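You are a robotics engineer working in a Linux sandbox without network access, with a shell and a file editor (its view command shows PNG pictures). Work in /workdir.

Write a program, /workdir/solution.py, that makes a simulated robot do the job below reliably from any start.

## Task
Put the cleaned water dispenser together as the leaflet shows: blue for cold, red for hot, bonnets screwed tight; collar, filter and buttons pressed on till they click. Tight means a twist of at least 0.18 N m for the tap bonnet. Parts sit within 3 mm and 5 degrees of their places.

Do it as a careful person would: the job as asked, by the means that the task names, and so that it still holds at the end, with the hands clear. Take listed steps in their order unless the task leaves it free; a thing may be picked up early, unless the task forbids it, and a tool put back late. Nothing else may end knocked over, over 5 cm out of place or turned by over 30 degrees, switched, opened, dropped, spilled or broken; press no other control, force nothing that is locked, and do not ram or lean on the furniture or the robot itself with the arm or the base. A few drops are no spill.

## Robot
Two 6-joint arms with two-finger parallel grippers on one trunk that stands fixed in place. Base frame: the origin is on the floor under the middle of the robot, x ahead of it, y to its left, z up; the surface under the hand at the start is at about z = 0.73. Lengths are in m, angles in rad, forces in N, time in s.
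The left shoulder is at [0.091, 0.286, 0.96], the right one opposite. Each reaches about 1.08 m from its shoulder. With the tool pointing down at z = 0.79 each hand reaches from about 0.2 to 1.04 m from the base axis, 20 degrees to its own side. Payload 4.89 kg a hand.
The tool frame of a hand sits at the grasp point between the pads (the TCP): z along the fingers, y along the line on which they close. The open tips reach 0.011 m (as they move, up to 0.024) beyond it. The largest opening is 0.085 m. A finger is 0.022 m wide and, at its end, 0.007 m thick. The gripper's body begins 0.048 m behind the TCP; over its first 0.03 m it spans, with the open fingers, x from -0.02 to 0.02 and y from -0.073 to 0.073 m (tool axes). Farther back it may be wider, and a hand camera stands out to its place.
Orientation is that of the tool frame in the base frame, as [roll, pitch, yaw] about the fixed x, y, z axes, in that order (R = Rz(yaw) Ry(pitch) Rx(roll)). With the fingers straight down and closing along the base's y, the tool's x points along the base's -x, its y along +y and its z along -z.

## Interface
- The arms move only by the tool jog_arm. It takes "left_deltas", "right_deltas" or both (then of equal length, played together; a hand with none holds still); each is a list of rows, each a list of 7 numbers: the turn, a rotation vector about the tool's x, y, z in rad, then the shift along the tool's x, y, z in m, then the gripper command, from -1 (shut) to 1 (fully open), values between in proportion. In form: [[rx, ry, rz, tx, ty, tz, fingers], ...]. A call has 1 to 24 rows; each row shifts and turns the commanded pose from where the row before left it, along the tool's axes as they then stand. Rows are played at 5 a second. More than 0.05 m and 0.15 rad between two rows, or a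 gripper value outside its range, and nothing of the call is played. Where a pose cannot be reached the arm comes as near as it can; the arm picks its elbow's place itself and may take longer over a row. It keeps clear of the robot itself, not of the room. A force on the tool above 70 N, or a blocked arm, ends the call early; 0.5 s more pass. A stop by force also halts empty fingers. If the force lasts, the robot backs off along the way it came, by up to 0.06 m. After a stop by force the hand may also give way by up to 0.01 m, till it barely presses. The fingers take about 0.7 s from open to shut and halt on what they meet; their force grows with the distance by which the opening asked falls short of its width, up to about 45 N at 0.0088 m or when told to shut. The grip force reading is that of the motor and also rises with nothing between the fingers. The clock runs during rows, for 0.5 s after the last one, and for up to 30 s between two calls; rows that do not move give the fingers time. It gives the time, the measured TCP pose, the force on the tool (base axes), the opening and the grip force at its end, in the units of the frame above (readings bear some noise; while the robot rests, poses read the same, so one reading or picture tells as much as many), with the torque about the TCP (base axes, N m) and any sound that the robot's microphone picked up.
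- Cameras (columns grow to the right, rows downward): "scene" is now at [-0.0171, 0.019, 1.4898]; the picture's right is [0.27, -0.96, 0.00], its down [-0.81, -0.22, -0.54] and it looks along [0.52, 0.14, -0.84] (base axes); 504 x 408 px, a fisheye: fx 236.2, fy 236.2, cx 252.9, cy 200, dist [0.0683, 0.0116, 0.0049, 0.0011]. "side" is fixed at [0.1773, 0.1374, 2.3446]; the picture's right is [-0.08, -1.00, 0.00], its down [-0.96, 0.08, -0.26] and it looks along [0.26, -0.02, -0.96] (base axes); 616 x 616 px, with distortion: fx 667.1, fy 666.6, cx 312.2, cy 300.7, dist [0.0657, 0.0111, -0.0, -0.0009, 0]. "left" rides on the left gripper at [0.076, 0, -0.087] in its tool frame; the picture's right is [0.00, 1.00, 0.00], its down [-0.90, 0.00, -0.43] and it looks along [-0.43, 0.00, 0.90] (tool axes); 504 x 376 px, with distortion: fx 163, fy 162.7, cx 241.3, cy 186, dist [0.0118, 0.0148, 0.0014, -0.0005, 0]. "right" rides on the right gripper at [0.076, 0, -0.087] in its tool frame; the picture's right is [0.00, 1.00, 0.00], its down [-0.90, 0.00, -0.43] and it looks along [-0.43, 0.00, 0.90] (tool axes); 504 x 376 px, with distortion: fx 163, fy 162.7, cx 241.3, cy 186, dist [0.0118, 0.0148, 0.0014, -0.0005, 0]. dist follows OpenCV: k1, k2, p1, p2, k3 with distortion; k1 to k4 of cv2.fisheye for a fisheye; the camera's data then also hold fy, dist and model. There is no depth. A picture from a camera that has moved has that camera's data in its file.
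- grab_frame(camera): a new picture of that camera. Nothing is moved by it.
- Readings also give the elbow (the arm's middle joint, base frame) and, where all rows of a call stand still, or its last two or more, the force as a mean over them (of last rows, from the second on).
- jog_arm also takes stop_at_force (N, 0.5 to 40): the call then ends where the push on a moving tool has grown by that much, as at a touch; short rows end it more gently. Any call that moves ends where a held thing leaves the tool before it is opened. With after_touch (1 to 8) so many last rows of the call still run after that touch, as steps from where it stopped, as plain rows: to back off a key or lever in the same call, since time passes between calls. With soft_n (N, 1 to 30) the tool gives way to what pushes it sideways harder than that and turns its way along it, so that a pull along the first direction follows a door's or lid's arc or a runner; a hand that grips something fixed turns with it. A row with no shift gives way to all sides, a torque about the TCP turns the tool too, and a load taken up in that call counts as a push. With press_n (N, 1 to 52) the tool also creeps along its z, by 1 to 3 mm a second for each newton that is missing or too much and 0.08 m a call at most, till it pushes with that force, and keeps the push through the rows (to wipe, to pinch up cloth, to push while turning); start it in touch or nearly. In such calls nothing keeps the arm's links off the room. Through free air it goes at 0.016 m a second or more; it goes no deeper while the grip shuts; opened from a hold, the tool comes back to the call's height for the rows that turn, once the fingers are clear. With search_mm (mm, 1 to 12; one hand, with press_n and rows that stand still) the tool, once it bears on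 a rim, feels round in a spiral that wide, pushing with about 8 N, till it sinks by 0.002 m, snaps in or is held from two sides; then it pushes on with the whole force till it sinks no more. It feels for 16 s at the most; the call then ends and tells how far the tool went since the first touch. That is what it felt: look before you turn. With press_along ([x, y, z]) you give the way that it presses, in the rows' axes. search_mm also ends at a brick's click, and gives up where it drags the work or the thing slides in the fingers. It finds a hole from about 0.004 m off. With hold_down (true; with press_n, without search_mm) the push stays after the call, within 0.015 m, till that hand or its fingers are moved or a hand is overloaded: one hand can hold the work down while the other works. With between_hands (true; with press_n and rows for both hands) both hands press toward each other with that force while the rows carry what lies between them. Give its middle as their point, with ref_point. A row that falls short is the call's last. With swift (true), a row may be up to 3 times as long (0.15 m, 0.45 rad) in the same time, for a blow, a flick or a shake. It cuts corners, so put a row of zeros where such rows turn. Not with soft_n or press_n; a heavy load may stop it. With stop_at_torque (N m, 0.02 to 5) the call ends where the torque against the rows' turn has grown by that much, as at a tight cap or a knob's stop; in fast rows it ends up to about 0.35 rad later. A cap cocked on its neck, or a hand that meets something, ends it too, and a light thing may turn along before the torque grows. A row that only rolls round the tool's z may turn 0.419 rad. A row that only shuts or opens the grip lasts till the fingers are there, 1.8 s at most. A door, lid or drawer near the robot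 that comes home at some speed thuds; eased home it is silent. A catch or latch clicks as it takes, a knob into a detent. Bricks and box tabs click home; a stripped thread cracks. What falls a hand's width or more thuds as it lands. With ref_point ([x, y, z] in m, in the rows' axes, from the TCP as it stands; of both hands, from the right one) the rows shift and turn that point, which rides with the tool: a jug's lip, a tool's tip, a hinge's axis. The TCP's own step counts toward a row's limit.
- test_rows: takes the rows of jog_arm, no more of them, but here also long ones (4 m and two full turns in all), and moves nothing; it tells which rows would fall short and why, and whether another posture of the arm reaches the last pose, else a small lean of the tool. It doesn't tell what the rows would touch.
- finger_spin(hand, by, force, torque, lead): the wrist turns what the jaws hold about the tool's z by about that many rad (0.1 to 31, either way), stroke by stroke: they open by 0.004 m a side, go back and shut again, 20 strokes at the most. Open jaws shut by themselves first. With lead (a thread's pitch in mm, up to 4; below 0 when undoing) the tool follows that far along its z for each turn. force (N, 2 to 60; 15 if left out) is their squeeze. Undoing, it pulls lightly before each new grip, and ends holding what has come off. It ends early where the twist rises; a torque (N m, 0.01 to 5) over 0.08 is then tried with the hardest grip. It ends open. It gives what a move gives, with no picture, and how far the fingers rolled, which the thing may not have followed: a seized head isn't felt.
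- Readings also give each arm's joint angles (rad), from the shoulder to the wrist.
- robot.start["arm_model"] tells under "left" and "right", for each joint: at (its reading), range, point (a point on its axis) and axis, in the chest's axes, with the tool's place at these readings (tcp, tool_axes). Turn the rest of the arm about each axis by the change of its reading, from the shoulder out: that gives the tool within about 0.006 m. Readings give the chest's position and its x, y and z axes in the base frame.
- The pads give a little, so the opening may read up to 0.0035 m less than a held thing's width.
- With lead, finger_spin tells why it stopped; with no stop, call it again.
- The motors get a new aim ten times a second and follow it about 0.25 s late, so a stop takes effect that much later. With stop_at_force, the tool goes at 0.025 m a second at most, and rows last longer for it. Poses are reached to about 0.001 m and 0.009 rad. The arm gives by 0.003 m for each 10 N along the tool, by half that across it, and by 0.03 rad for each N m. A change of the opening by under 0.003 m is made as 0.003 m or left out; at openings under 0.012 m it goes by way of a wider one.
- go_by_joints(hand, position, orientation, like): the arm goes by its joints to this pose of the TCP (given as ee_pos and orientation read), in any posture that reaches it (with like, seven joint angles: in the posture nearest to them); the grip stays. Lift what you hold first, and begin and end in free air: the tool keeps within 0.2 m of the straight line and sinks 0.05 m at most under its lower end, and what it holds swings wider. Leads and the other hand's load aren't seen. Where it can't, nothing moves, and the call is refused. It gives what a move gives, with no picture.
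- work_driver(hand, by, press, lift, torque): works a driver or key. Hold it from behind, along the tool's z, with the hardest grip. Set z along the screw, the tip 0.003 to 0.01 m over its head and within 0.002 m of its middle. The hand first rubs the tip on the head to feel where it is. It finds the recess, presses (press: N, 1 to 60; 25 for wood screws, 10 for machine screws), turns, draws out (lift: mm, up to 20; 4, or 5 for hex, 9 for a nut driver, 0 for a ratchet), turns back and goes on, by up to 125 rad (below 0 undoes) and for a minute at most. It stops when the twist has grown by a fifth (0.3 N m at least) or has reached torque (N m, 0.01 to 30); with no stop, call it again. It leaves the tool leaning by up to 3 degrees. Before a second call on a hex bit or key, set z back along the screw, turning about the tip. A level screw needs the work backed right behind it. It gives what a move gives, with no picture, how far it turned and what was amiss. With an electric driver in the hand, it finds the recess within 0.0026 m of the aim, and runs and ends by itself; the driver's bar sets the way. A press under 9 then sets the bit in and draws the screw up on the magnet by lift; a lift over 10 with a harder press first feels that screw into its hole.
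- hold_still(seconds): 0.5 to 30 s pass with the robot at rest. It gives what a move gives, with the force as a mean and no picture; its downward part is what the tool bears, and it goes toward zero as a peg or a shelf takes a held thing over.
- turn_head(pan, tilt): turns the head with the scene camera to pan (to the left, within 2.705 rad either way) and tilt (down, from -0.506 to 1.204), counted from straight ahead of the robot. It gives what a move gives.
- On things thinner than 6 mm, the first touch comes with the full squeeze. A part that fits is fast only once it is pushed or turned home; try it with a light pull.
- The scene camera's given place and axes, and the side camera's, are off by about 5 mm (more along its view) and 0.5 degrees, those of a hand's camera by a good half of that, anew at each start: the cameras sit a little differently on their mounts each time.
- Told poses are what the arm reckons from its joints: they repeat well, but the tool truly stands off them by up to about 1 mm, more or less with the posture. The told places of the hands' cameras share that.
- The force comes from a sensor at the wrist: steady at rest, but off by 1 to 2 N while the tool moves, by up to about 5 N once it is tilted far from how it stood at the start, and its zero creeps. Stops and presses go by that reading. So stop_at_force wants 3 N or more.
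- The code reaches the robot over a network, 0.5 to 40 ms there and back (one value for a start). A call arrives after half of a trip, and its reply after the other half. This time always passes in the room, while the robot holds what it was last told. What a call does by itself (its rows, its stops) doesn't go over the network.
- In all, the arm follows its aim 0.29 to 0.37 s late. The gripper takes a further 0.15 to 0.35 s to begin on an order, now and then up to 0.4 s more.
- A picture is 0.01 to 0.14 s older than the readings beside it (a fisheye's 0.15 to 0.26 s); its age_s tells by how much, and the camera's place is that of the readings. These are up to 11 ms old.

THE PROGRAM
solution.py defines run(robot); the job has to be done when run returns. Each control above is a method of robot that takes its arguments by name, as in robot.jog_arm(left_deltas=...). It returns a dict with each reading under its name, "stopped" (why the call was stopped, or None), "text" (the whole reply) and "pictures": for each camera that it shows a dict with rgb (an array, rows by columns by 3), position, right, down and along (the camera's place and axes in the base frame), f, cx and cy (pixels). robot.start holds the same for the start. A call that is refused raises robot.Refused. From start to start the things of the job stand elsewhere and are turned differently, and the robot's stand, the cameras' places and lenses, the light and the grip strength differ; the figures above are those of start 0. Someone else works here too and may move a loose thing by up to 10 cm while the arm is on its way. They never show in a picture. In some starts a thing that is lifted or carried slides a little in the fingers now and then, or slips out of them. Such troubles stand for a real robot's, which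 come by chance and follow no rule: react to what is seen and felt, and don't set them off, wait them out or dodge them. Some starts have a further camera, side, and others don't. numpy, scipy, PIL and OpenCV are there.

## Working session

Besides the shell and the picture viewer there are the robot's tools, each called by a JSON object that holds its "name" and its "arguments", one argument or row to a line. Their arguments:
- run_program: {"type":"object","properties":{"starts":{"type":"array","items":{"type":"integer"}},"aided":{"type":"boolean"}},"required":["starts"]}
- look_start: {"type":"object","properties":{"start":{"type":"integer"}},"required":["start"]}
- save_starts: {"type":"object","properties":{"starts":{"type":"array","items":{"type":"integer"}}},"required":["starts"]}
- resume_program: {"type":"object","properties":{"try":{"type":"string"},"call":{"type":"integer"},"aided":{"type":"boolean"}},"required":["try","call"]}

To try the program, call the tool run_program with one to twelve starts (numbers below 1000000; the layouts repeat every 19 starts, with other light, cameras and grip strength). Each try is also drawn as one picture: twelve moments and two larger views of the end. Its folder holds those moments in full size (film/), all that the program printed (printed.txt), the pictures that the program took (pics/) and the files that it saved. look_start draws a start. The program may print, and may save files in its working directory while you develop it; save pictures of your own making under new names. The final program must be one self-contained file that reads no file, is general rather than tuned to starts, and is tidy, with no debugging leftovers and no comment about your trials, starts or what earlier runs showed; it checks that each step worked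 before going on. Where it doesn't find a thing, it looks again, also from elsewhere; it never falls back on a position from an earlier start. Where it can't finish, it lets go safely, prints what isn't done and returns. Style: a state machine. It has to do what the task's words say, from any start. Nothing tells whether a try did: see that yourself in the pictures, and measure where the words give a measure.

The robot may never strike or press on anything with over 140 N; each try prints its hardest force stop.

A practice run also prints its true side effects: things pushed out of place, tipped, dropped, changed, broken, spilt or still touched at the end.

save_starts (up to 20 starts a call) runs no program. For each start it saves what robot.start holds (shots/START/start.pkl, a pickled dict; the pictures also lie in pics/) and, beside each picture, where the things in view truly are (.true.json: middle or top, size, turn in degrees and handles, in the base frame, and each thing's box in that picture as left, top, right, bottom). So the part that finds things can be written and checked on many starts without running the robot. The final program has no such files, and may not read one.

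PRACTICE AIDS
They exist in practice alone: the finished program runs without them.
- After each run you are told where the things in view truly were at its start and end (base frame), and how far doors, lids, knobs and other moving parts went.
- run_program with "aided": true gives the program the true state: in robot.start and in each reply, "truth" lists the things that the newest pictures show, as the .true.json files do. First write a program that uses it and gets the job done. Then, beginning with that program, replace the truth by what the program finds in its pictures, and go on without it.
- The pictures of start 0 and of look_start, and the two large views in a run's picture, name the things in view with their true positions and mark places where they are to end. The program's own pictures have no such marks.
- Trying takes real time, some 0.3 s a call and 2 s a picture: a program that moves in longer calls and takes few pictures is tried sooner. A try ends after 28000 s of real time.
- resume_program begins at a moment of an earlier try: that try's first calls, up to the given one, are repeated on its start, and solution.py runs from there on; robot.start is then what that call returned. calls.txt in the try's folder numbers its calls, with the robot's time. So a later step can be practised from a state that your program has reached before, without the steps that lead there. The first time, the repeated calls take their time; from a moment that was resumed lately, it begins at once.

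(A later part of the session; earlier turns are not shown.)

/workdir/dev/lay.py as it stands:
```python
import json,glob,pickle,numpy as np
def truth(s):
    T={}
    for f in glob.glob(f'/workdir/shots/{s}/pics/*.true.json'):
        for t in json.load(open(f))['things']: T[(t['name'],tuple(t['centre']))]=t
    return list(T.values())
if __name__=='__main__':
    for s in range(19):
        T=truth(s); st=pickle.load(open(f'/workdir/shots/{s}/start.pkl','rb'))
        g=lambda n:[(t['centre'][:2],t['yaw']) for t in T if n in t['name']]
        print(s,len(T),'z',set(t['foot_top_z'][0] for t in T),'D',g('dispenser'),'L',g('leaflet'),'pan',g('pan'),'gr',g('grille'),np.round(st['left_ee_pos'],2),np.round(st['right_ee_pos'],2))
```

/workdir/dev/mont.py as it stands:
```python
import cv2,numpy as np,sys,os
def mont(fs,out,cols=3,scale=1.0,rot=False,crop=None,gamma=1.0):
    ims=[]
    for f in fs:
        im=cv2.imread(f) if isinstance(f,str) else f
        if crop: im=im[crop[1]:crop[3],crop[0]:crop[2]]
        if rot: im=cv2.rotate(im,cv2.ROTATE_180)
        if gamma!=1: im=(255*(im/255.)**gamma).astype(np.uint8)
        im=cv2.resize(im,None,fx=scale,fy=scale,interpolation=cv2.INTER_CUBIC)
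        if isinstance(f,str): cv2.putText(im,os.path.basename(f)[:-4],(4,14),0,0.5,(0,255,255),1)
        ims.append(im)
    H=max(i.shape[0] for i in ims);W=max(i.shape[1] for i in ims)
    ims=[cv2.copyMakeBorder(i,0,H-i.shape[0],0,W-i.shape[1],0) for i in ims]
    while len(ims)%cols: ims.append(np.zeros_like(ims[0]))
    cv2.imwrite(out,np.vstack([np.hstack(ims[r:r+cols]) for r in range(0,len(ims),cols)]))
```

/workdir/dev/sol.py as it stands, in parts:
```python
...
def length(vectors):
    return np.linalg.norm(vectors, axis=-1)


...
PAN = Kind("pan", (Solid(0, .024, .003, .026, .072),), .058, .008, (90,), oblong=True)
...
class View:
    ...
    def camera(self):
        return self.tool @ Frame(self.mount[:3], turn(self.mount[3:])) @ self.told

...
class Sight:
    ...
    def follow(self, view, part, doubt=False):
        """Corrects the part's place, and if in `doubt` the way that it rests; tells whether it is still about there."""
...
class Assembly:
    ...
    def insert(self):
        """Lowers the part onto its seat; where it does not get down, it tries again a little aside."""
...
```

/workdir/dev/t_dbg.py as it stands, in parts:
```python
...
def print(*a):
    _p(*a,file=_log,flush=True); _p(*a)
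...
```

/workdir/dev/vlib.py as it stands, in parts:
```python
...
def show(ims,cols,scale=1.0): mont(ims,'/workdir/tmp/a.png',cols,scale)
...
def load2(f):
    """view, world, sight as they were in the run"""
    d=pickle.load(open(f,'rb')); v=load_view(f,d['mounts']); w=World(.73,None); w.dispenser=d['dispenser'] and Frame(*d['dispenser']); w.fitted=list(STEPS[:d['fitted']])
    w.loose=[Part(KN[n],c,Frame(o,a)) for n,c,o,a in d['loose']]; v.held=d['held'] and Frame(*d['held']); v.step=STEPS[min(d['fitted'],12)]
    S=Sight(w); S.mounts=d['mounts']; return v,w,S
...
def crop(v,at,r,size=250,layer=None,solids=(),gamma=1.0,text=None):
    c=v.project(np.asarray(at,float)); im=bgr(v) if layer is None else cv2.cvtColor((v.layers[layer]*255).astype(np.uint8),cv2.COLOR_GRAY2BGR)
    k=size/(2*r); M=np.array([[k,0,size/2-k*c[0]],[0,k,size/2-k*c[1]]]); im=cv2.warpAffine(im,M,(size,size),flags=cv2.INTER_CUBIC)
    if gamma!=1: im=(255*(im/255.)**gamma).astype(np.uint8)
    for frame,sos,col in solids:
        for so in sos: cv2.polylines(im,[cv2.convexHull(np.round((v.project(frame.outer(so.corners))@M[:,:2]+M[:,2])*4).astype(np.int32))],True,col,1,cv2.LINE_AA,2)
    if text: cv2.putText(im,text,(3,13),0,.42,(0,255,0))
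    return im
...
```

```bash
cd /workdir; cat src/f1_view.py; cat dev/t_side.py; cat dev/vlib.py; cat dev/m21.py; ls runs/052_*/ | head -60
```

```text
# ------------------------------------------------------------------------------------------------
# Pictures
# ------------------------------------------------------------------------------------------------

def sample(image, pixels):
    """The image at these pixels (columns, rows), interpolated; zero outside."""
    flat = np.asarray(pixels, np.float32).reshape(-1, 2)
    padded = np.resize(flat, (len(flat) // 1024 + 1, 1024, 2))
    values = cv2.remap(image, padded, None, cv2.INTER_LINEAR).reshape(-1, *image.shape[2:])
    return values[:len(flat)].reshape(pixels.shape[:-1] + image.shape[2:])


def tones(rgb):
    """The logarithms of red over green, of green over blue, and of red."""
    red, green, blue = np.moveaxis(np.log(rgb + 6), -1, 0)
    return np.stack([red - green, green - blue, red], -1)


def commonest(shown, guess):
    """Of the tones shown, the one that is most common near the guess."""
    for _ in range(4):
        alike = shown[np.all(np.abs(shown - guess) < (0.09, 0.12, 1.0), -1)]
        guess = np.median(alike, 0) if len(alike) > 500 else guess
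    return guess


def ramp(values, start, end):
    return np.clip((values - start) / (end - start), 0, 1).astype(np.float32)


def paint_hull(image, pixels):
    hull = cv2.convexHull(np.round(np.clip(pixels, -4000, 4000) * 16).astype(np.int32))
    cv2.fillConvexPoly(image, hull, 1, cv2.LINE_8, 4)


class View:
    """A picture of a hand camera.

    `mount` corrects the camera's told place, in the tool's axes: a shift, and a turn about the TCP.
    `wood` is about the tone in which this camera shows the table.
    """

    def __init__(self, picture, tool, opening, mount, wood):
        axes = np.array([picture["right"], picture["down"], picture["along"]]).T
        self.told = tool.inverse() @ Frame(picture["position"], Rotation.from_matrix(axes).as_matrix())
        self.tool, self.opening, self.mount, self.wood = tool, opening, mount, wood
        self.focal = np.array([picture["f"], picture.get("fy", picture["f"])])
        self.centre = np.array([picture["cx"], picture["cy"]])
        self.distortion = np.r_[picture.get("dist", []), np.zeros(5)][:5]
        self.rgb = picture["rgb"].astype(np.float32)
        self.clear = self.free = self.unhidden()

    @property
    def camera(self):
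        return self.tool @ Frame(self.mount[:3], turn(self.mount[3:])) @ self.told

    def project(self, points):
        """Pixels of the points; those that the lens cannot see come out far off the picture."""
        local = self.camera.inner(points)
        depth = np.maximum(local[..., 2], np.hypot(local[..., 0], local[..., 1]) / 2.5 + 1e-9)
        x, y = local[..., 0] / depth, local[..., 1] / depth
        k1, k2, p1, p2, k3 = self.distortion
        r = x * x + y * y
        gain = 1 + r * (k1 + r * (k2 + r * k3))
        bent = np.stack([x * gain + 2 * p1 * x * y + p2 * (r + 2 * x * x),
                         y * gain + 2 * p2 * x * y + p1 * (r + 2 * y * y)], -1)
        return bent * self.focal + self.centre

    def on_level(self, pixels, z):
        """The points at height z that show at these pixels."""
        plain = cv2.undistortPoints(((pixels - self.centre) / self.focal)[:, None], np.eye(3), self.distortion)
        rays = np.c_[plain[:, 0], np.ones(len(pixels))] @ self.camera.axes.T
        return self.camera.origin + rays * (z - self.camera.origin[2]) / np.minimum(rays[:, 2:], -0.01)

    def shows(self, layer, points):
        return sample(self.layers[layer] * self.clear, self.project(points))

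    def layers(self):
        """Images from 0 to 1: the brightness, and how surely each pixel is wood or has a part's colour."""
        soft = cv2.GaussianBlur(self.rgb, (0, 0), 0.7)
        shown = tones(soft)
        warm, yellow, light = np.moveaxis(shown - commonest(shown[self.clear > 0][::4], self.wood), -1, 0)
        cool = -(warm + yellow)
        layers = {"bright": soft[..., 2] / 255, "lit": soft[..., 0] / 255, "red": ramp(warm - 0.3 * yellow, 0.1, 0.6),
                  "green": ramp(yellow - warm, 0.15, 0.55) * ramp(yellow, -0.3, -0.15)}
        layers["blue"] = ramp(cool, 0.3, 0.95) * (1 - layers["green"])
        plain = 1 - np.maximum(layers["red"], layers["green"])
        brown = plain * ramp(cool, 0.42, 0.1) * ramp(layers["bright"], 0.96, 0.88)
        neutral = plain * ramp(cool, 0.95, 0.7)
        layers["wood"] = brown * ramp(light, -1.9, -1.4)
        layers["grey"] = (1 - brown) * neutral
        layers["dark"] = (1 - brown * ramp(light, -0.95, -0.45)) * neutral * ramp(light, -0.1, -0.35)
        return layers

    def unhidden(self):
        """1 where the picture shows something other than the hand itself."""
        hidden = np.zeros(self.rgb.shape[:2], np.uint8)
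        ball = np.vstack([np.eye(3), -np.eye(3), (np.indices((2, 2, 2)).reshape(3, -1).T * 2 - 1) / np.sqrt(3)])
        for *centre, radius, _ in hand_spheres(round(self.opening, 3))[:-11]:
            paint_hull(hidden, self.project(self.tool.outer(centre + ball * (radius + 0.002))))
        hidden = np.maximum.accumulate(hidden, axis=0)
        hidden[:2] = hidden[:, :2] = hidden[:, -2:] = 1
        return (1 - hidden).astype(np.float32)


# ------------------------------------------------------------------------------------------------
# Fitting shapes to pictures
# ------------------------------------------------------------------------------------------------

def outside(view, frame, solids, pixels):
    """About how many pixels each of these lies outside the outline of the solids; negative within."""
    distance = np.full(len(pixels), 1e3)
    for solid in solids:
        ring = cv2.convexHull(view.project(frame.outer(solid.corners)).astype(np.float32))[:, 0]
        normals = (np.roll(ring, -1, axis=0) - ring)[:, ::-1] * (1, -1)
        normals /= length(normals)[:, None] + 1e-9
        distance = np.minimum(distance, (pixels @ normals.T - np.sum(ring * normals, 1)).max(1))
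    return distance


def outline(view, frame, solid, spacing=3.0):
    """Points (in the frame) along the solid's outline in the view, and the outward directions in the picture."""
    pixels = view.project(frame.outer(solid.corners)).astype(np.float32)
    ring = cv2.convexHull(pixels, returnPoints=False).ravel()
    ring = np.r_[ring, ring[0]]
    sides = np.diff(pixels[ring], axis=0)
    run = np.r_[0, np.cumsum(length(sides))]
    at = np.linspace(0, run[-1], int(np.clip(run[-1] / spacing, 12, 160)), endpoint=False)
    side = np.minimum(np.searchsorted(run, at, side="right"), len(sides)) - 1
    points = np.stack([np.interp(at, run, values) for values in solid.corners[ring].T], -1)
    return points, sides[side, ::-1] * (1, -1) / (length(sides[side])[:, None] + 1e-9)


def find_edges(image, pixels, outward, reach):
    """How far outward from each pixel the image falls most steeply, and whether it clearly does."""
    steps = np.arange(-reach - 1, reach + 1.01, 0.5)
    profile = sample(image, pixels[:, None] + steps[:, None] * outward[:, None])
    fall, steps = profile[:, :-2] - profile[:, 2:], steps[1:-1]
    peak = (fall[:, 1:-1] >= fall[:, :-2]) & (fall[:, 1:-1] >= fall[:, 2:])
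    best = (peak * fall[:, 1:-1] * np.exp(-0.5 * (steps[1:-1] / reach) ** 2)).argmax(1) + 1
    before, top, after = (fall[np.arange(len(fall)), best + k] for k in (-1, 0, 1))
    offset = steps[best] + 0.25 * (before - after) / np.minimum(before - 2 * top + after, -1e-6)
    return offset, (top > 0.025) & (top >= np.maximum(before, after))


def fit_outlines(views, marks, place, spread, reaches, visible, bleed=1e-6):
    """Moves a thing till its outlines lie on the edges in the views.

    A mark is a solid, an image layer, and +1 or -1 as the layer is higher or lower inside. `place` gives the thing's
    frame for a vector of corrections, of which `spread` tells the likely sizes. All edges may lie about `bleed` pixels
    too far in or out. Returns the frame, the number of outline points in sight, and the share of them on an edge.
    """
    spread = np.r_[spread, bleed]
    x, expected, close = np.zeros(len(spread)), 0, 0
    for reach in reaches:
        frame, seen, expected = place(x), [], 0
        for view in views:
            for solid, layer, sign in marks:
                points, outward = outline(view, frame, solid)
                pixels = view.project(frame.outer(points))
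                keep = np.minimum(*(sample(view.clear, pixels + k * outward) for k in (-reach - 1, reach + 1))) > 0.99
                keep[keep] = visible(view, frame, points[keep], solid)
                if keep.any():
                    offset, found = find_edges(view.layers[layer], pixels[keep], sign * outward[keep], reach)
                    edge = pixels[keep] + sign * offset[:, None] * outward[keep]
                    seen.append((view, points[keep][found], edge[found], outward[keep][found]))
                    expected += keep.sum()
        groups = [(view, *(np.vstack(column) for column in zip(*(rest for v, *rest in seen if v is view))))
                  for view in dict.fromkeys(view for view, *_ in seen)]

        def misses(x):
            frame = place(x)
            return np.concatenate([np.sum((view.project(frame.outer(points)) - edge) * outward, 1) + x[-1]
                                   for view, points, edge, outward in groups] + [np.zeros(0)])

        for _ in range(3):
            miss = misses(x)
            slopes = np.stack([misses(x + step) - miss for step in np.diag(spread) / 100], -1) * 100
            weights = 1 / (1 + (miss / max(0.4, reach / 4)) ** 2)
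            x = x - spread * np.linalg.solve((slopes.T * weights) @ slopes + np.eye(len(x)),
                                             (slopes.T * weights) @ miss + x / spread)
        close = np.sum(np.abs(misses(x)) < 1.0)
    return place(x), expected, close / max(expected, 1)


# ---- practice only: lay the pan on its side to exercise the recovery
import os as _os
_rng=np.random.default_rng(int.from_bytes(_os.urandom(4),'little'))
_ALL=STEPS; STEPS=_ALL[11:]+_ALL[:11]; G['laid']=0; G['laying']=False; MOST_TROUBLES=7
_bodies=World.bodies
World.bodies=lambda self,without=None: _bodies(self,without)+([(s.kind,self.seat(s)) for s in _ALL[1:11]] if self.dispenser and self.loose else [])
_adv=Assembly.advance
def _advance(self):
    nxt=_adv(self)
    return self.finish if len(self.world.fitted)==2 else nxt
_advance.__name__='advance'; Assembly.advance=_advance
_choose=Assembly.choose
def choose(self):
    pans=[p for p in self.world.loose if p.kind is PAN]
    if pans and pans[0].frame.tilt<.1 and G['laid']<3:
        P=self.planner; part=self.part=pans[0]; _peek(self); t=_near(PAN,part.middle); log('pan upright; truth',t and (t['centre'],t['tilt']))
        gs=[upright_grasp(.011,.011,s*np.cos(yaw),yaw,0.0,y) for s in np.radians([-45,-50,-40]) for yaw in (0.,PI) for y in (-.0695,.0695)]
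        takes=sorted([(c,side,g,pose) for side in P.arms for g in gs for c,pose in [P.table_option(side,part,part.frame,g)] if c<np.inf],key=lambda t:t[0])
        fs=P.free_spots; P.free_spots=lambda part: _rng.permutation(fs(part)[:70])
        plans=P.moves(part,takes,90,lambda f:_rng.uniform(0,30)); del P.free_spots
        for self.plan in plans:
            plan=self.plan; hover=raised(plan.pick,HOVER); load=part_spheres(PAN,tool_frame(plan.pick).inverse()@part.frame)
            self.route=P.route(plan.side,hover,self.destination(),plan.grasp.width,load,part)
            if self.route:
                self.take_turn(plan.side); self.hand.open(taking_width(plan.grasp))
                if self.go(self.hand,hover): G['laying']=True; G['laid']+=1; return self.inspect
        log('cannot lay it',len(takes),len(plans)); G['laid']=9
    return _choose(self)
Assembly.choose=choose
_sd=Assembly.set_down
def set_down(self):
    nxt=_sd(self)
    if G['laying'] and self.plan.spot.tilt>1:
        G['laying']=False; G['open']=self.plan.spot.axes[:,2]; _peek(self); t=_near(PAN,self.part.middle); log('LAID',t and (t['centre'],t['tilt'],t['yaw']),G['open'])
        raise Slip('laid on its side on purpose')
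    return nxt
Assembly.set_down=set_down
from sol import *
import pickle,glob,os,time,sys
from mont import mont
from lay import truth
np.set_printoptions(precision=2,suppress=True,linewidth=170)
_W={}
def woods(f):
    d=os.path.dirname(f)
    if d not in _W:
        S=Sight(World(.73,None)); _W[d]=S.woods; S.find_wood([load_view(g,S.mounts) for g in sorted(glob.glob(d+'/*_survey_*.pkl'))[:12]])
    return _W[d]
def load_view(f,mounts):
    d=pickle.load(open(f,'rb')); p=d['pic']; r=d['read']; p['rgb']=cv2.imdecode(p['rgb'],1)[...,::-1]
    side=min(('left','right'),key=lambda h:length(np.array(r[h+'_ee_pos'])-p['position']))
    tool=Frame(r[side+'_ee_pos'],Rotation.from_euler('xyz',r[side+'_orientation']).as_matrix())
    v=View(p,tool,r[side+'_gripper_width'],mounts[side],woods(f)[side]); v.side=side; v.truth=d.get('truth'); v.name=os.path.basename(f)[:-4]; v.tool=tool; v.read=r
    return v
def load_run(d,pat='*'):
    mounts={h:np.zeros(6) for h in ('left','right')}
    return [load_view(f,mounts) for f in sorted(glob.glob(f'/workdir/runs/{d}/{pat}.pkl'))],mounts
def bgr(v): return v.rgb[...,::-1].astype(np.uint8).copy()
def outline(im,mask,col):
    c,_=cv2.findContours((mask>0.5).astype(np.uint8),cv2.RETR_LIST,cv2.CHAIN_APPROX_NONE); cv2.drawContours(im,c,-1,col,1); return im
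def show(ims,cols,scale=1.0): mont(ims,'/workdir/tmp/a.png',cols,scale)
KN={k.name:k for k in (BAFFLE,COLLAR,FILTER,VALVE,SPRING,BONNET,BUTTON,PAN,GRILLE)}
def load2(f):
    """view, world, sight as they were in the run"""
    d=pickle.load(open(f,'rb')); v=load_view(f,d['mounts']); w=World(.73,None); w.dispenser=d['dispenser'] and Frame(*d['dispenser']); w.fitted=list(STEPS[:d['fitted']])
    w.loose=[Part(KN[n],c,Frame(o,a)) for n,c,o,a in d['loose']]; v.held=d['held'] and Frame(*d['held']); v.step=STEPS[min(d['fitted'],12)]
    S=Sight(w); S.mounts=d['mounts']; return v,w,S
def tnear(v,kind,at):
    c=[t for t in v.truth or () if t['name'].split()[-1]==kind.name]
    return min(c,key=lambda t:length(np.array(t['centre'])-at)) if c else None
def target(v,w):
    return min([p for p in w.loose if p.kind is v.step.kind and p.colour==v.step.colour],key=lambda p:length(p.middle-v.tool.origin))
def crop(v,at,r,size=250,layer=None,solids=(),gamma=1.0,text=None):
    c=v.project(np.asarray(at,float)); im=bgr(v) if layer is None else cv2.cvtColor((v.layers[layer]*255).astype(np.uint8),cv2.COLOR_GRAY2BGR)
    k=size/(2*r); M=np.array([[k,0,size/2-k*c[0]],[0,k,size/2-k*c[1]]]); im=cv2.warpAffine(im,M,(size,size),flags=cv2.INTER_CUBIC)
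    if gamma!=1: im=(255*(im/255.)**gamma).astype(np.uint8)
    for frame,sos,col in solids:
        for so in sos: cv2.polylines(im,[cv2.convexHull(np.round((v.project(frame.outer(so.corners))@M[:,:2]+M[:,2])*4).astype(np.int32))],True,col,1,cv2.LINE_AA,2)
    if text: cv2.putText(im,text,(3,13),0,.42,(0,255,0))
    return im
def load_world(f):
    d=pickle.load(open(f,'rb')); C=Clutter(.73); C.fill(np.unpackbits(d['field'])[:np.prod(C.SHAPE)].reshape(C.SHAPE)>0,d['tabletop']>0); F=lambda x:x and Frame(*x)
    w=World(.73,C,F(d['dispenser']),[Part(KN[n],c,Frame(o,a)) for n,c,o,a in d['loose']],list(STEPS[:d['fitted']]),d['sides'])
    P=Planner(w,{s:ArmModel(d['start']['arm_model'][s],d['start']['chest position']) for s in PARKING},PARKING); return w,P,d
import sys; sys.path.insert(0,'dev')
from vlib import *
import sol
out=[]
sol.DEBUG=lambda *a,**k: out.append(a) if a[0] in('seated','dispenser') else None
def mk(reaches,sp):
    def fit_plate(self,view,seat,solid,sign):
        return fit_outlines([view],[(solid,'bright',sign)],lambda x: seat@Frame.level(x[0],x[1],0,x[2]),np.array([sp,sp,0.01]),reaches,self.in_sight,bleed=0.3)
    return fit_plate
seen=Counter()
for f in sorted(glob.glob('runs/0[45]*/*_check_grille.pkl')+glob.glob('runs/0[45]*/*_check_pan.pkl')):
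    key=(os.path.dirname(f),f[-8:]); seen[key]+=1
    if seen[key]>2: continue
    v,w,S=load2(f); pan=f.endswith('pan.pkl'); st=STEPS[11 if pan else 12]; w.fitted=list(STEPS[1:11 if pan else 12]); w.loose=[]
    out.clear(); S.follow_dispenser([v]); line=f'{f[5:]:38s} D{out[0][1][:2]} {out[0][3]:4d} {out[0][4]}'
    for r,sp in (((3,2,1.5),.001),((5,3,2,1.5),.001),((6,4,3,2,1.5),.002)):
        Sight.fit_plate=mk(r,sp); out.clear(); ok=S.seated(v,st)
        line+=f' | {str(ok):5s}'+(f'{out[0][1][:2]} {" ".join(map(str,out[0][(3 if pan else 4):]))}' if out else '')
    t=tnear(v,st.kind,w.seat(st).origin); print(line,'| T',t and w.seat(st).inner(t['centre'])[:2]*1e3,t and t['tilt'])
runs/052_start223/:
001_survey_pan.pkl
002_survey_pan.pkl
003_survey_pan.pkl
004_survey_pan.pkl
005_survey_pan.pkl
006_survey_pan.pkl
007_survey_pan.pkl
008_survey_pan.pkl
009_survey_pan.pkl
010_survey_pan.pkl
011_survey_pan.pkl
012_survey_pan.pkl
013_calibrate_pan.pkl
014_calibrate_pan.pkl
015_calibrate_pan.pkl
016_calibrate_pan.pkl
017_calibrate_pan.pkl
018_calibrate_pan.pkl
020_inspect_pan.pkl
021_grasp_pan.pkl
022_held_pan.pkl
024_survey_pan.pkl
025_survey_pan.pkl
026_survey_pan.pkl
027_survey_pan.pkl
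028_survey_pan.pkl
029_survey_pan.pkl
030_survey_pan.pkl
031_survey_pan.pkl
032_survey_pan.pkl
033_survey_pan.pkl
034_survey_pan.pkl
035_survey_pan.pkl
036_tip_back_pan.pkl
037_tip_back_pan.pkl
038_survey_pan.pkl
039_survey_pan.pkl
040_survey_pan.pkl
041_survey_pan.pkl
042_survey_pan.pkl
043_survey_pan.pkl
044_survey_pan.pkl
045_survey_pan.pkl
046_survey_pan.pkl
047_survey_pan.pkl
048_survey_pan.pkl
049_survey_pan.pkl
050_tip_back_pan.pkl
051_tip_back_pan.pkl
052_survey_pan.pkl
053_survey_pan.pkl
054_survey_pan.pkl
055_survey_pan.pkl
056_survey_pan.pkl
057_survey_pan.pkl
058_survey_pan.pkl
059_survey_pan.pkl
060_survey_pan.pkl
061_survey_pan.pkl
```

```bash
cd /workdir; cat dev/t_dbg.py; grep -n -E "hollow|LAID|pan upright|tip_back|follow pan|drip pan:" runs/052_*/log.txt | cut -c1-220 | head -150
```

```text
import pickle, time as _time
np.set_printoptions(precision=1,suppress=True,linewidth=170)
_p=print; _log=open('log.txt','w'); G=dict(truth=None,n=0,state='',job=None,t0=_time.process_time())
def print(*a):
    _p(*a,file=_log,flush=True); _p(*a)
def log(*a): _p(*a,file=_log,flush=True)
def _picture(self):
    r=self.link.robot.grab_frame(camera=self.side); p=r['pictures'][self.side]; G['truth']=r.get('truth'); G['D']=_dtruth() or G.get('D'); G['n']+=1; job=G['job']
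    if G['state']!='debug' or G.get('save'):
        pickle.dump({'pic':dict(p,rgb=cv2.imencode('.jpg',p['rgb'][...,::-1],[cv2.IMWRITE_JPEG_QUALITY,97,cv2.IMWRITE_JPEG_SAMPLING_FACTOR,cv2.IMWRITE_JPEG_SAMPLING_FACTOR_444])[1]),'truth':G['truth'],'mounts':job.sight.mounts,'woods':job.sight.woods,'dispenser':job.world.dispenser and (job.world.dispenser.origin,job.world.dispenser.axes),
                 'held':job.held and (job.held.origin,job.held.axes),'fitted':len(job.world.fitted),'loose':[(q.kind.name,q.colour,q.frame.origin,q.frame.axes) for q in job.world.loose],
                 'read':{k:v for k,v in self.link.reply.items() if k not in('pictures','truth','arm_model')}},open(f"{G['n']:03d}_{G.get('save') or G['state']}_{job.step.kind.name}.pkl",'wb'))
    return p
Hand.picture=_picture
def _near(kind,at):
    c=[t for t in G['truth'] or () if t['name'].split()[-1]==kind.name]
    return min(c,key=lambda t:length(np.array(t['centre'])-at)) if c else None
def _dtruth():
    for t in G['truth'] or ():
        if 'dispenser' in t['name']:
            a=np.radians(t['yaw'])-PI/2; c=t['centre']; return Frame.level(c[0]-.045*np.cos(a),c[1]-.045*np.sin(a),0.73,a)
def _peek(job,save=None):
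    st=G['state']; G['state']='debug'; G['save']=save; job.hand.picture(); G['state']=st; G['save']=None
def _dump(job,tag):
    w=job.world; F=lambda f:f and (f.origin,f.axes)
    pickle.dump(dict(field=np.packbits(w.clutter.field<0),tabletop=w.clutter.tabletop.astype(np.float16),sides=w.sides,dispenser=F(w.dispenser),fitted=len(w.fitted),loose=[(q.kind.name,q.colour,*F(q.frame)) for q in w.loose],
       poses={s:h.pose for s,h in job.hands.items()},held=F(job.held),start={k:job.link.robot.start[k] for k in('arm_model','chest position')}),open(f"world_{G['n']:03d}_{tag}.pk",'wb'))
def DEBUG(tag,*a,job=None,part=None):
    job=G['job']=job or G['job']; aided='truth' in job.link.robot.start
    if tag=='state':
        last,G['state']=G['state'],a[0]; t=round(job.link.reply['time'])
        if last=='search':
            _dump(job,'search'); D=_dtruth()
            log('SEARCHED t',t,'views',len(job.views),'parts',len(job.world.loose),'D err',D and D.inner(job.world.dispenser.origin)*1e3,[f'{q.kind.name[:3]}{round(np.degrees(q.frame.tilt)) or ""} {q.score:.2f}' for q in job.world.loose],{s:m*1e3 for s,m in job.sight.mounts.items()},[w*100 for w in job.sight.woods.values()])
        if a[0]=='inspect': pl=job.plan; log(job.step.label,'t',t,'cpu',round(_time.process_time()-G['t0']),pl.side,'cost',round(pl.cost,1),'lean',round(np.degrees(pl.pick[4])),round(np.degrees(pl.place[4])),f'SPOT {job.part.kind.name} {job.part.middle[:2]*100} tilt {np.degrees(job.part.frame.tilt):.0f} -> {pl.spot.origin[:2]*100} tilt {np.degrees(pl.spot.tilt):.0f} w {pl.grasp.width*1e3:.0f}' if pl.spot else '')
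        if a[0]=='choose' and last=='set_down' and job.carries in(2,5): _dump(job,'choose')
        if a[0]=='recover': _dump(job,'recover'); log('   in',last,'call',G['calls'],'pic',G['n'],'at t',t,'D',job.world.dispenser and job.world.dispenser.inner(job.hand.pose[:3])*1e3,'w',job.hand.width,job.link.sounds[-1:])
    elif tag=='follow':
        t=_near(part.kind,part.middle)
        log('   follow',*a[1:],'err',t and (part.middle-t['centre'])@job.hand.frame.axes*1e3,t and t['tilt'] or '')
    elif tag in('held','aligned'):
        if aided:
            _peek(job,tag); c=job.carried; t=_near(c.kind,c.middle); D=_dtruth()
            if t: log('  ',tag,'true-believed (tool)',(t['centre']-c.middle)@job.hand.frame.axes*1e3,'tilt',t['tilt'],'true off seat (D)',(D.inner(t['centre'])-job.step.seat-job.step.short)[:2]*1e3 if D and tag=='aligned' else '')
    elif tag=='done':
        if aided:
            _peek(job,tag); k=job.step.kind; at=job.world.seat(job.step).origin+k.height/2*UP; t=_near(k,at); D=_dtruth()
            log('   DONE',t and D and (D.inner(t['centre'])-job.step.seat-k.height/2*UP)*1e3,'tilt',t and t['tilt'],job.link.sounds[job.quiet:])
    elif tag=='peek':
        if aided:
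            _peek(job); G['D']=_dtruth() or G.get('D') or job.world.dispenser; S=G['D']@Frame.level(TAP_X,0,.004); g=_near(GRILLE,S.origin); p=_near(PAN,S.origin)
            if g and p: log('      grille-pan',(np.array(g['centre'])-p['centre']-(0,0,.014))@S.axes*1e3*(1,job.near_end,1),'tilt',g['tilt'],'yaw',(g['yaw']-p['yaw']+90)%180-90,'pan-seat',S.inner(p['centre'])[:2]*1e3*(1,job.near_end),'believed',S.inner(job.world.dispenser.outer((TAP_X,0,0)))[:2]*1e3*(1,job.near_end))
    elif tag=='no route':
        _dump(job,'noroute'); log('   no route',a[0],a[1]*1e3,a[2]*1e3)
    else: log('  ',tag,*a)
_call=Link.call; _T0=_time.time()
class Watchdog(BaseException): pass
def _guarded(self,control,**k):
    G['calls']=G.get('calls',0)+1
    if G['calls']>1800 or G.get('n',0)>500: raise Watchdog('too long')
    return _call(self,control,**k)
Link.call=_guarded
_run=run
def run(robot):
    try: _run(robot)
    except Watchdog: print('WATCHDOG')
runs/052_start223/log.txt:4:pan upright; truth ([0.579, 0.226, 0.742], 0)
runs/052_start223/log.txt:9:LAID ([0.796, -0.502, 0.759], 90, 119.0) [0.9 0.5 0. ]
runs/052_start223/log.txt:10:drip pan: laid on its side on purpose
runs/052_start223/log.txt:16:   hollow 0.7084007 1.8017116 -0.9995786439293552
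runs/052_start223/log.txt:17:   in tip_back call 83 pic 37 at t 311 D [-37.5 497.   73.7] w 0.0 []
runs/052_start223/log.txt:22:   hollow 0.74135256 0.39969873 -0.9897884569937605
runs/052_start223/log.txt:23:   in tip_back call 123 pic 51 at t 462 D [-47.7 487.6  74.1] w 0.0 []
runs/052_start223/log.txt:26:pan upright; truth ([0.789, -0.508, 0.742], 0)
runs/052_start223/log.txt:31:LAID ([0.604, 0.355, 0.759], 90, 152.0) [-0.5 -0.9  0. ]
runs/052_start223/log.txt:32:drip pan: laid on its side on purpose
runs/052_start223/log.txt:38:   hollow 0.28000784 0.4871254 0.9989761566821033
runs/052_start223/log.txt:39:   in tip_back call 198 pic 82 at t 708 D [ 153.3 -360.5   74.5] w 0.0 []
runs/052_start223/log.txt:42:pan upright; truth ([0.625, 0.393, 0.742], 0)
runs/052_start223/log.txt:47:drip pan: it slipped out of the fingers
runs/052_start223/log.txt:57:drip pan: it does not find the rail
runs/052_start224/log.txt:4:pan upright; truth ([0.477, 0.324, 0.742], 0)
runs/052_start224/log.txt:9:LAID ([0.499, 0.249, 0.759], 90, -31.0) [0.5 0.9 0. ]
runs/052_start224/log.txt:10:drip pan: laid on its side on purpose
runs/052_start224/log.txt:16:   hollow 1.4153001 0.4095292 -0.9999836676112349
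runs/052_start224/log.txt:17:   in tip_back call 75 pic 37 at t 268 D [ 162.1 -241.1   73.4] w 0.0 []
runs/052_start224/log.txt:22:   hollow 1.3339593 0.385386 -0.9986012698417547
runs/052_start224/log.txt:23:   in tip_back call 108 pic 51 at t 383 D [ 174.5 -218.9   72.2] w 0.0 []
runs/052_start224/log.txt:26:pan upright; truth ([0.463, 0.194, 0.742], 0)
runs/052_start224/log.txt:31:LAID ([0.501, 0.298, 0.759], 90, -179.0) [0. 1. 0.]
runs/052_start224/log.txt:32:drip pan: laid on its side on purpose
runs/052_start224/log.txt:38:   hollow 1.3034341 1.8621402 -0.999998741467067
runs/052_start224/log.txt:39:   in tip_back call 181 pic 82 at t 618 D [ 150.5 -309.8   71.7] w 0.0 []
runs/052_start224/log.txt:44:   hollow 1.064919 0.39457083 -0.9781027774483692
runs/052_start224/log.txt:45:   in tip_back call 214 pic 96 at t 731 D [ 158.5 -324.8   71.7] w 0.0 []
runs/052_start224/log.txt:48:pan upright; truth ([0.506, 0.293, 0.742], 0)
runs/052_start224/log.txt:53:LAID ([0.55, 0.4, 0.759], 90, -89.0) [1. 0. 0.]
runs/052_start224/log.txt:54:drip pan: laid on its side on purpose
runs/052_start224/log.txt:60:   hollow 0.31688213 0.4165449 -0.9998856930986799
runs/052_start224/log.txt:61:   in tip_back call 285 pic 127 at t 963 D [ 104.7 -392.2   73. ] w 0.0 []
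runs/052_start224/log.txt:66:   hollow 0.27124548 0.40280533 -0.9945549798284598
runs/052_start224/log.txt:67:   in tip_back call 317 pic 141 at t 1074 D [  75.1 -395.4   73.7] w 0.0 []
runs/052_start224/log.txt:72:   hollow 1.316875 0.4173913 -0.9928300400378216
runs/052_start224/log.txt:73:   in tip_back call 356 pic 159 at t 1230 D [  61.3 -407.8   73.6] w 0.0 []
runs/052_start225/log.txt:4:pan upright; truth ([0.48, 0.323, 0.742], 0)
runs/052_start225/log.txt:9:LAID ([0.396, -0.402, 0.759], 90, 148.0) [0.5 0.9 0. ]
runs/052_start225/log.txt:10:drip pan: laid on its side on purpose
runs/052_start225/log.txt:16:   hollow 1.1261628 0.078083515 -0.9992121765975198
runs/052_start225/log.txt:17:   in tip_back call 76 pic 37 at t 282 D [161.3 453.8  69.5] w 0.0 []
runs/052_start225/log.txt:20:pan upright; truth ([0.375, -0.436, 0.742], 0)
runs/052_start225/log.txt:25:LAID ([0.6, -0.402, 0.759], 90, -1.0) [0. 1. 0.]
runs/052_start225/log.txt:26:drip pan: laid on its side on purpose
runs/052_start225/log.txt:32:   hollow 1.1717587 0.09155226 -0.9997626631918627
runs/052_start225/log.txt:33:   in tip_back call 149 pic 68 at t 527 D [-40.3 455.   73.5] w 0.0 []
runs/052_start225/log.txt:38:   hollow 2.481789 0.08671808 -0.9998303446786788
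runs/052_start225/log.txt:39:   in tip_back call 188 pic 82 at t 674 D [-40.  484.4  73.5] w 0.0 []
runs/052_start225/log.txt:42:pan upright; truth ([0.599, -0.47, 0.742], 0)
runs/052_start225/log.txt:47:LAID ([0.7, -0.351, 0.759], 90, 149.0) [0.5 0.9 0. ]
runs/052_start225/log.txt:48:drip pan: laid on its side on purpose
runs/052_start225/log.txt:54:   hollow 0.623086 0.32761526 -0.9999949100816836
runs/052_start225/log.txt:55:   in tip_back call 266 pic 113 at t 953 D [-135.9  405.1   72.8] w 0.0 []
runs/052_start233/log.txt:4:pan upright; truth ([0.832, -0.474, 0.742], 0)
runs/052_start233/log.txt:9:LAID ([0.849, -0.451, 0.759], 90, -31.0) [0.5 0.9 0. ]
runs/052_start233/log.txt:10:drip pan: laid on its side on purpose
runs/052_start233/log.txt:16:   hollow 0.5071621 0.3718934 -0.9999732516460516
runs/052_start233/log.txt:17:   in tip_back call 74 pic 37 at t 276 D [ 157.2 -355.8   73.3] w 0.0 []
runs/052_start233/log.txt:20:pan upright; truth ([0.829, -0.485, 0.742], 0)
runs/052_start233/log.txt:25:LAID ([0.402, 0.053, 0.759], 90, 120.0) [0.9 0.5 0. ]
runs/052_start233/log.txt:26:drip pan: laid on its side on purpose
runs/052_start233/log.txt:32:   hollow 0.7428808 0.3238542 -0.999999294679991
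runs/052_start233/log.txt:33:   in tip_back call 146 pic 68 at t 520 D [-285.3  145.3   73. ] w 0.0 []
runs/052_start233/log.txt:38:   hollow 1.0515056 0.35367656 -0.9996084803815876
runs/052_start233/log.txt:39:   in tip_back call 178 pic 82 at t 638 D [-311.8  130.9   72.7] w 0.0 []
runs/052_start233/log.txt:42:pan upright; truth ([0.341, 0.016, 0.742], 0)
runs/052_start233/log.txt:47:LAID ([0.35, 0.152, 0.759], 90, 179.0) [-0. -1.  0.]
runs/052_start233/log.txt:48:drip pan: laid on its side on purpose
runs/052_start233/log.txt:54:   hollow 0.3425579 1.0777428 0.9996330229956296
runs/052_start233/log.txt:55:   in tip_back call 247 pic 113 at t 882 D [-321.   255.1   71.9] w 0.0 []
runs/052_start234/log.txt:4:pan upright; truth ([0.494, 0.109, 0.742], 0)
runs/052_start234/log.txt:9:LAID ([0.649, 0.402, 0.759], 90, -59.0) [-0.9 -0.5  0. ]
runs/052_start234/log.txt:10:drip pan: laid on its side on purpose
runs/052_start234/log.txt:16:   hollow 0.41183805 0.89832497 0.9998374088962657
runs/052_start234/log.txt:17:   in tip_back call 76 pic 37 at t 279 D [ -43.  -507.    73.1] w 0.0 []
runs/052_start234/log.txt:20:pan upright; truth ([0.684, 0.423, 0.742], 0)
runs/052_start234/log.txt:32:drip pan: it does not find the rail
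runs/052_start234/log.txt:38:drip pan: the part is no longer where it was
```

```bash
cd /workdir; sed -n 1,297p src/b_shapes.py
```

```text
# ------------------------------------------------------------------------------------------------
# Shapes of the things
# ------------------------------------------------------------------------------------------------

def wrap(angle):
    return (angle + PI) % (2 * PI) - PI


def turn(vector):
    return Rotation.from_rotvec(vector).as_matrix()


def turn_z(angle):
    c, s = np.cos(angle), np.sin(angle)
    return np.array([[c, -s, 0.0], [s, c, 0.0], [0.0, 0.0, 1.0]])


def length(vectors):
    return np.linalg.norm(vectors, axis=-1)


class Frame:
    """A place and three axes (the columns of `axes`)."""

    def __init__(self, origin, axes):
        self.origin, self.axes = np.array(origin, float), np.array(axes, float)

    @classmethod
    def level(cls, x, y, z, yaw=0.0):
        return cls((x, y, z), turn_z(yaw))

    @property
    def yaw(self):
        return np.arctan2(-self.axes[0, 1], self.axes[1, 1])

    @property
    def tilt(self):
        return np.arccos(np.clip(self.axes[2, 2], -1, 1))

    def outer(self, points):
        return np.asarray(points) @ self.axes.T + self.origin

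    def inner(self, points):
        return (np.asarray(points) - self.origin) @ self.axes

    def inverse(self):
        return Frame(-self.origin @ self.axes, self.axes.T)

    def __matmul__(self, other):
        return Frame(self.outer(other.origin), self.axes @ other.axes)


@dataclass(frozen=True)
class Solid:
    """An upright rounded box: a rectangle of half sides dx, dy about (x, y), widened by radius."""
    z0: float
    z1: float
    radius: float
    dx: float = 0.0
    dy: float = 0.0
    x: float = 0.0
    y: float = 0.0
    taper: float = 0.0

    def distance(self, points):
        u = np.abs(points[:, 0] - self.x) - self.dx
        v = np.abs(points[:, 1] - self.y) - self.dy
        side = np.hypot(np.maximum(u, 0), np.maximum(v, 0)) + np.minimum(np.maximum(u, v), 0) - self.radius
        lid = np.maximum(self.z0 - points[:, 2], points[:, 2] - self.z1)
        return np.hypot(np.maximum(side, 0), np.maximum(lid, 0)) + np.minimum(np.maximum(side, lid), 0)

    def corners(self):
        """Points round the bottom and top rims; the solid is their convex hull."""
        angle = (np.arange(32) + 0.5) * PI / 16
        way = np.c_[np.cos(angle), np.sin(angle)]
        core = np.sign(way) * (self.dx, self.dy) + (self.x, self.y)
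        return np.vstack([np.c_[core + way * radius, np.full(32, z)]
                          for radius, z in ((self.radius - self.taper, self.z0), (self.radius, self.z1))])


@dataclass(frozen=True)
class Kind:
    """A sort of part, standing on its foot. The fingers take it `width` wide, their tips at `tips`.

    Once it has fallen over, it rests at one of the `tilts` (in degrees). Where its outline does not tell
    its foot from its top, the `socket` in its foot does (a radius).
    """
    name: str
    solids: tuple
    width: float
    tips: float
    tilts: tuple = ()
    socket: float = 0.0
    oblong: bool = False

    @property
    def height(self):
        return max(s.z1 for s in self.solids)

    @property
    def radius(self):
        return max(np.hypot(s.dx, s.dy) + s.radius for s in self.solids)

    def resting(self, x, y, table, yaw=0.0, tilt=0.0):
        """The frame of the part as it rests on the table with its middle over x, y."""
        axes = turn_z(yaw) @ turn((0, tilt, 0))
        lowest = min((solid.corners @ axes[2]).min() for solid in self.solids)
        return Frame((*((x, y) - axes[:2, 2] * self.height / 2), table - lowest), axes)


BAFFLE = Kind("baffle", (Solid(0, .03, .013), Solid(.03, .033, .05), Solid(.033, .052, .007)), .014, .037, (40, 157))
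COLLAR = Kind("collar", (Solid(0, .018, .0515, taper=.0065), Solid(.018, .03, .062), Solid(.03, .056, .010)),
              .020, .034)
FILTER = Kind("filter", (Solid(0, .026, .012),), .024, .007, (90,), .005)
VALVE = Kind("valve", (Solid(0, .012, .009, taper=.0012), Solid(.012, .058, .0035)), .007, .040, (97,))
SPRING = Kind("spring", (Solid(0, .024, .007, taper=.002),), .014, .012, (90,))
BONNET = Kind("bonnet", (Solid(0, .020, .018),), .036, .004, (90,), .0135)
BUTTON = Kind("button", (Solid(0, .016, .012),), .024, .003, (90,), .0035)
PAN = Kind("pan", (Solid(0, .024, .003, .026, .072),), .058, .008, (90,), oblong=True)
GRILLE = Kind("grille", (Solid(0, .009, .0005, .0245, .07), Solid(.009, .023, .007)), .014, .011, oblong=True)
GRILLE_TOP = replace(GRILLE, solids=(replace(GRILLE.solids[0], z0=GRILLE.solids[0].z1), GRILLE.solids[1]))

# The dispenser's frame lies on the table under the middle of its body, x toward the taps.
BODY = Solid(0, .205, .017, .078, .078)
TANK = Solid(.125, .4, .052, x=-.002)
NIPPLE = Solid(.205, .215, .005, x=.070, y=.072)
TAP_X, COLD_Y, HOT_Y, TAP_TOP = .145, -.035, .035, .165
LEDGE = Solid(0, .004, 0, .045, .081, x=.14)
TOP = replace(BODY, z0=BODY.z1)
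FITTINGS = (NIPPLE, LEDGE, Solid(0, .02, 0, .01, .081, x=.1055),
            *(Solid(0, .02, 0, .0405, .0025, x=.1355, y=y) for y in (-.0785, .0785)),
            *(solid for y in (COLD_Y, HOT_Y) for solid in (
                Solid(.125, TAP_TOP, .0135, x=TAP_X, y=y), Solid(.105, .125, .008, x=TAP_X, y=y),
                Solid(.128, .150, 0, .02, .010, x=.115, y=y))))

# A step puts a part's foot at `seat` in the dispenser's frame. On its way down, the foot can first meet
# something at the height `meet`. The way down ends at `short` from the seat, and `fastening` does the rest.
Step = namedtuple("Step", "label kind colour seat meet short fastening")
STEPS = (
    Step("baffle", BAFFLE, "blue", (TANK.x, 0, .130), .205, (0, 0, 0), "rest"),
    Step("collar", COLLAR, "grey", (TANK.x, 0, .187), .205, (0, 0, .001), "press"),
    Step("filter", FILTER, "green", (NIPPLE.x, NIPPLE.y, .205), .215, (0, 0, .001), "press"),
    Step("cold valve", VALVE, "blue", (TAP_X, COLD_Y, .132), .165, (0, 0, 0), "rest"),
    Step("hot valve", VALVE, "red", (TAP_X, HOT_Y, .132), .165, (0, 0, 0), "rest"),
    Step("cold spring", SPRING, "grey", (TAP_X, COLD_Y, .146), .190, (0, 0, .009), "rest"),
    Step("hot spring", SPRING, "grey", (TAP_X, HOT_Y, .146), .190, (0, 0, .009), "rest"),
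    Step("cold bonnet", BONNET, "dark", (TAP_X, COLD_Y, .1545), .190, (0, 0, .0045), "screw"),
    Step("hot bonnet", BONNET, "dark", (TAP_X, HOT_Y, .1545), .190, (0, 0, .0045), "screw"),
    Step("cold button", BUTTON, "blue", (TAP_X, COLD_Y, .181), .190, (0, 0, .001), "press"),
    Step("hot button", BUTTON, "red", (TAP_X, HOT_Y, .181), .190, (0, 0, .001), "press"),
    Step("drip pan", PAN, "dark", (TAP_X, 0, .004), .020, (.008, 0, 0), "rest"),
    Step("grille", GRILLE, "grey", (TAP_X, 0, .019), .028, (.014, 0, .009), "rest"),
)


def standoff(step):
    """How far above the place of release a part is lined up."""
    return step.meet + 0.008 - step.seat[2] - step.short[2]


@dataclass(eq=False)
class Part:
    """A loose part, with the frame of its foot.

    Of the points on its outline, `edges` were in sight and the `share` of those lay on an edge in the pictures.
    """
    kind: Kind
    colour: str
    frame: Frame
    edges: int = 0
    share: float = 0.0
    score: float = 0.0
    foot_known: bool = False

    @property
    def middle(self):
        return self.frame.outer((0, 0, self.kind.height / 2))

    @property
    def corners(self):
        return self.frame.outer(np.vstack([solid.corners for solid in self.kind.solids]))

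    @property
    def ground(self):
        """The height of what the part rests on."""
        return self.corners[:, 2].min()

    @property
    def has_heading(self):
        """Whether it matters how the part is turned on the table."""
        return self.kind.oblong or np.sin(self.frame.tilt) > 0.1

    def swap_ends(self):
        self.frame = self.frame @ Frame((0, 0, self.kind.height), np.diag((1, -1, -1)))


def dispenser_distance(points):
    """Distance of points, given in the dispenser's frame, from the bare dispenser."""
    distance = np.maximum(BODY.distance(points), -TANK.distance(points))
    front = points[:, 0] > 0.02
    near = points[front]
    distance[front] = np.min([distance[front]] + [solid.distance(near) for solid in FITTINGS], axis=0)
    return distance


class Clutter:
    """Whatever else may stand on the table, as a grid of distances."""
    CELL = 0.01
    SHAPE = (120, 190, 42)
    TALLEST = 0.27

    def __init__(self, table):
        """Till it has been looked at, all the space over the table counts as taken."""
        self.corner = np.array([0.1, -0.95, table]) + self.CELL / 2
        self.cells = np.moveaxis(np.indices(self.SHAPE), 0, -1) * self.CELL + self.corner
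        self.low = self.cells[..., 2] < table + self.TALLEST
        self.trim = 0.0
        self.fill(self.low & (self.cells[..., 0] > 0.32), self.cells[..., 0, 0] > 0.32)

    def fill(self, occupied, tabletop):
        occupied[-1, -1, 0] = True
        self.field = (ndimage.distance_transform_edt(~occupied) - 0.5) * self.CELL
        self.tabletop = ndimage.distance_transform_edt(tabletop) * self.CELL

    def distance(self, points):
        """The grid errs on the safe side by about a cell; `trim` gives up some of that."""
        cells = (points - self.corner) / self.CELL
        return ndimage.map_coordinates(self.field, cells.T, order=1, mode="nearest") + self.trim

    def inland(self, xy):
        """How far within the table's edge these places lie."""
        cells = (np.atleast_2d(xy)[:, :2] - self.corner[:2]) / self.CELL
        return ndimage.map_coordinates(self.tabletop, cells.T, order=1, mode="nearest")


@dataclass
class World:
    """All that is known of the table and the things on it."""
    table: float
    clutter: Clutter
    dispenser: Frame = None
    loose: list = field(default_factory=list)
    fitted: list = field(default_factory=list)
    sides: tuple = (-0.6, 0.6)

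    def seat(self, step):
        return self.dispenser @ Frame.level(*step.seat)

    def release(self, step):
        return self.seat(step) @ Frame.level(*step.short)

    def missing(self):
        """Kind and colour of each part that is neither fitted nor known to lie on the table."""
        wanted = Counter((step.kind, step.colour) for step in STEPS[len(self.fitted):])
        return list((wanted - Counter((part.kind, part.colour) for part in self.loose)).elements())

    def bodies(self, without=None):
        """Kind and frame of each part, loose or fitted."""
        return ([(part.kind, part.frame) for part in self.loose if part is not without]
                + [(step.kind, self.seat(step)) for step in self.fitted])

    def from_things(self, points, without=None, horizon=0.0):
        """Distance of the points from the dispenser and the parts; exact up to `horizon`."""
        distance = np.ones(len(points))

        def nearby(frame, extent):
            offset = points - frame.origin
            return np.flatnonzero(np.einsum("ij,ij->i", offset, offset) < (extent + horizon) ** 2)

        if self.dispenser:
            i = nearby(self.dispenser, 0.25)
            distance[i] = dispenser_distance(self.dispenser.inner(points[i]))
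        for kind, frame in self.bodies(without):
            i = nearby(frame, np.hypot(kind.radius, kind.height))
            local = frame.inner(points[i])
            for solid in kind.solids if len(i) else ():
                distance[i] = np.minimum(distance[i], solid.distance(local))
        return distance

    def gaps(self, points, radii, without=None, horizon=0.06):
        """Free space round each of the spheres, up to `horizon`."""
        aside = np.minimum(points[:, 1] - self.sides[0], self.sides[1] - points[:, 1])
        gap = np.minimum(np.minimum(points[:, 2] - self.table, aside) - radii, horizon)
        low = np.flatnonzero(points[:, 2] - radii < self.table + Clutter.TALLEST + horizon)
        points, radii = points[low], radii[low]
        gap[low] = np.minimum(gap[low], np.minimum(self.clutter.distance(points),
                                                   self.from_things(points, without, radii + horizon)) - radii)
        return gap

    def in_line_of_sight(self, eye, points, without=None):
        way = (eye - points) / length(eye - points)[:, None]
        steps = np.minimum(0.004 * 1.32 ** np.arange(17), length(eye - points)[:, None])
        along = points[:, None] + steps[..., None] * way[:, None]
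        return self.from_things(along.reshape(-1, 3), without).reshape(steps.shape).min(1, initial=1) > -0.0003
```

```bash
cd /workdir; cat > dev/m22.py <<'EOF'
import sys; sys.path.insert(0,'dev')
from vlib import *
ims=[]
for d in sorted(glob.glob('runs/052_*')):
    fs=sorted(glob.glob(d+'/*_tip_back_pan.pkl'))
    for f in fs:
        v,w,S=load2(f); pan=[p for p in w.loose if p.kind is PAN][0]
        S.follow(v,pan)
        ims.append(crop(v,pan.middle,62,220,gamma=.55,text=d[-3:]+' '+v.name[:3]+f' {length(v.camera.origin-pan.middle):.2f}'))
print(len(ims)); show(ims,8)
EOF
python dev/m22.py
```

```text
38
```

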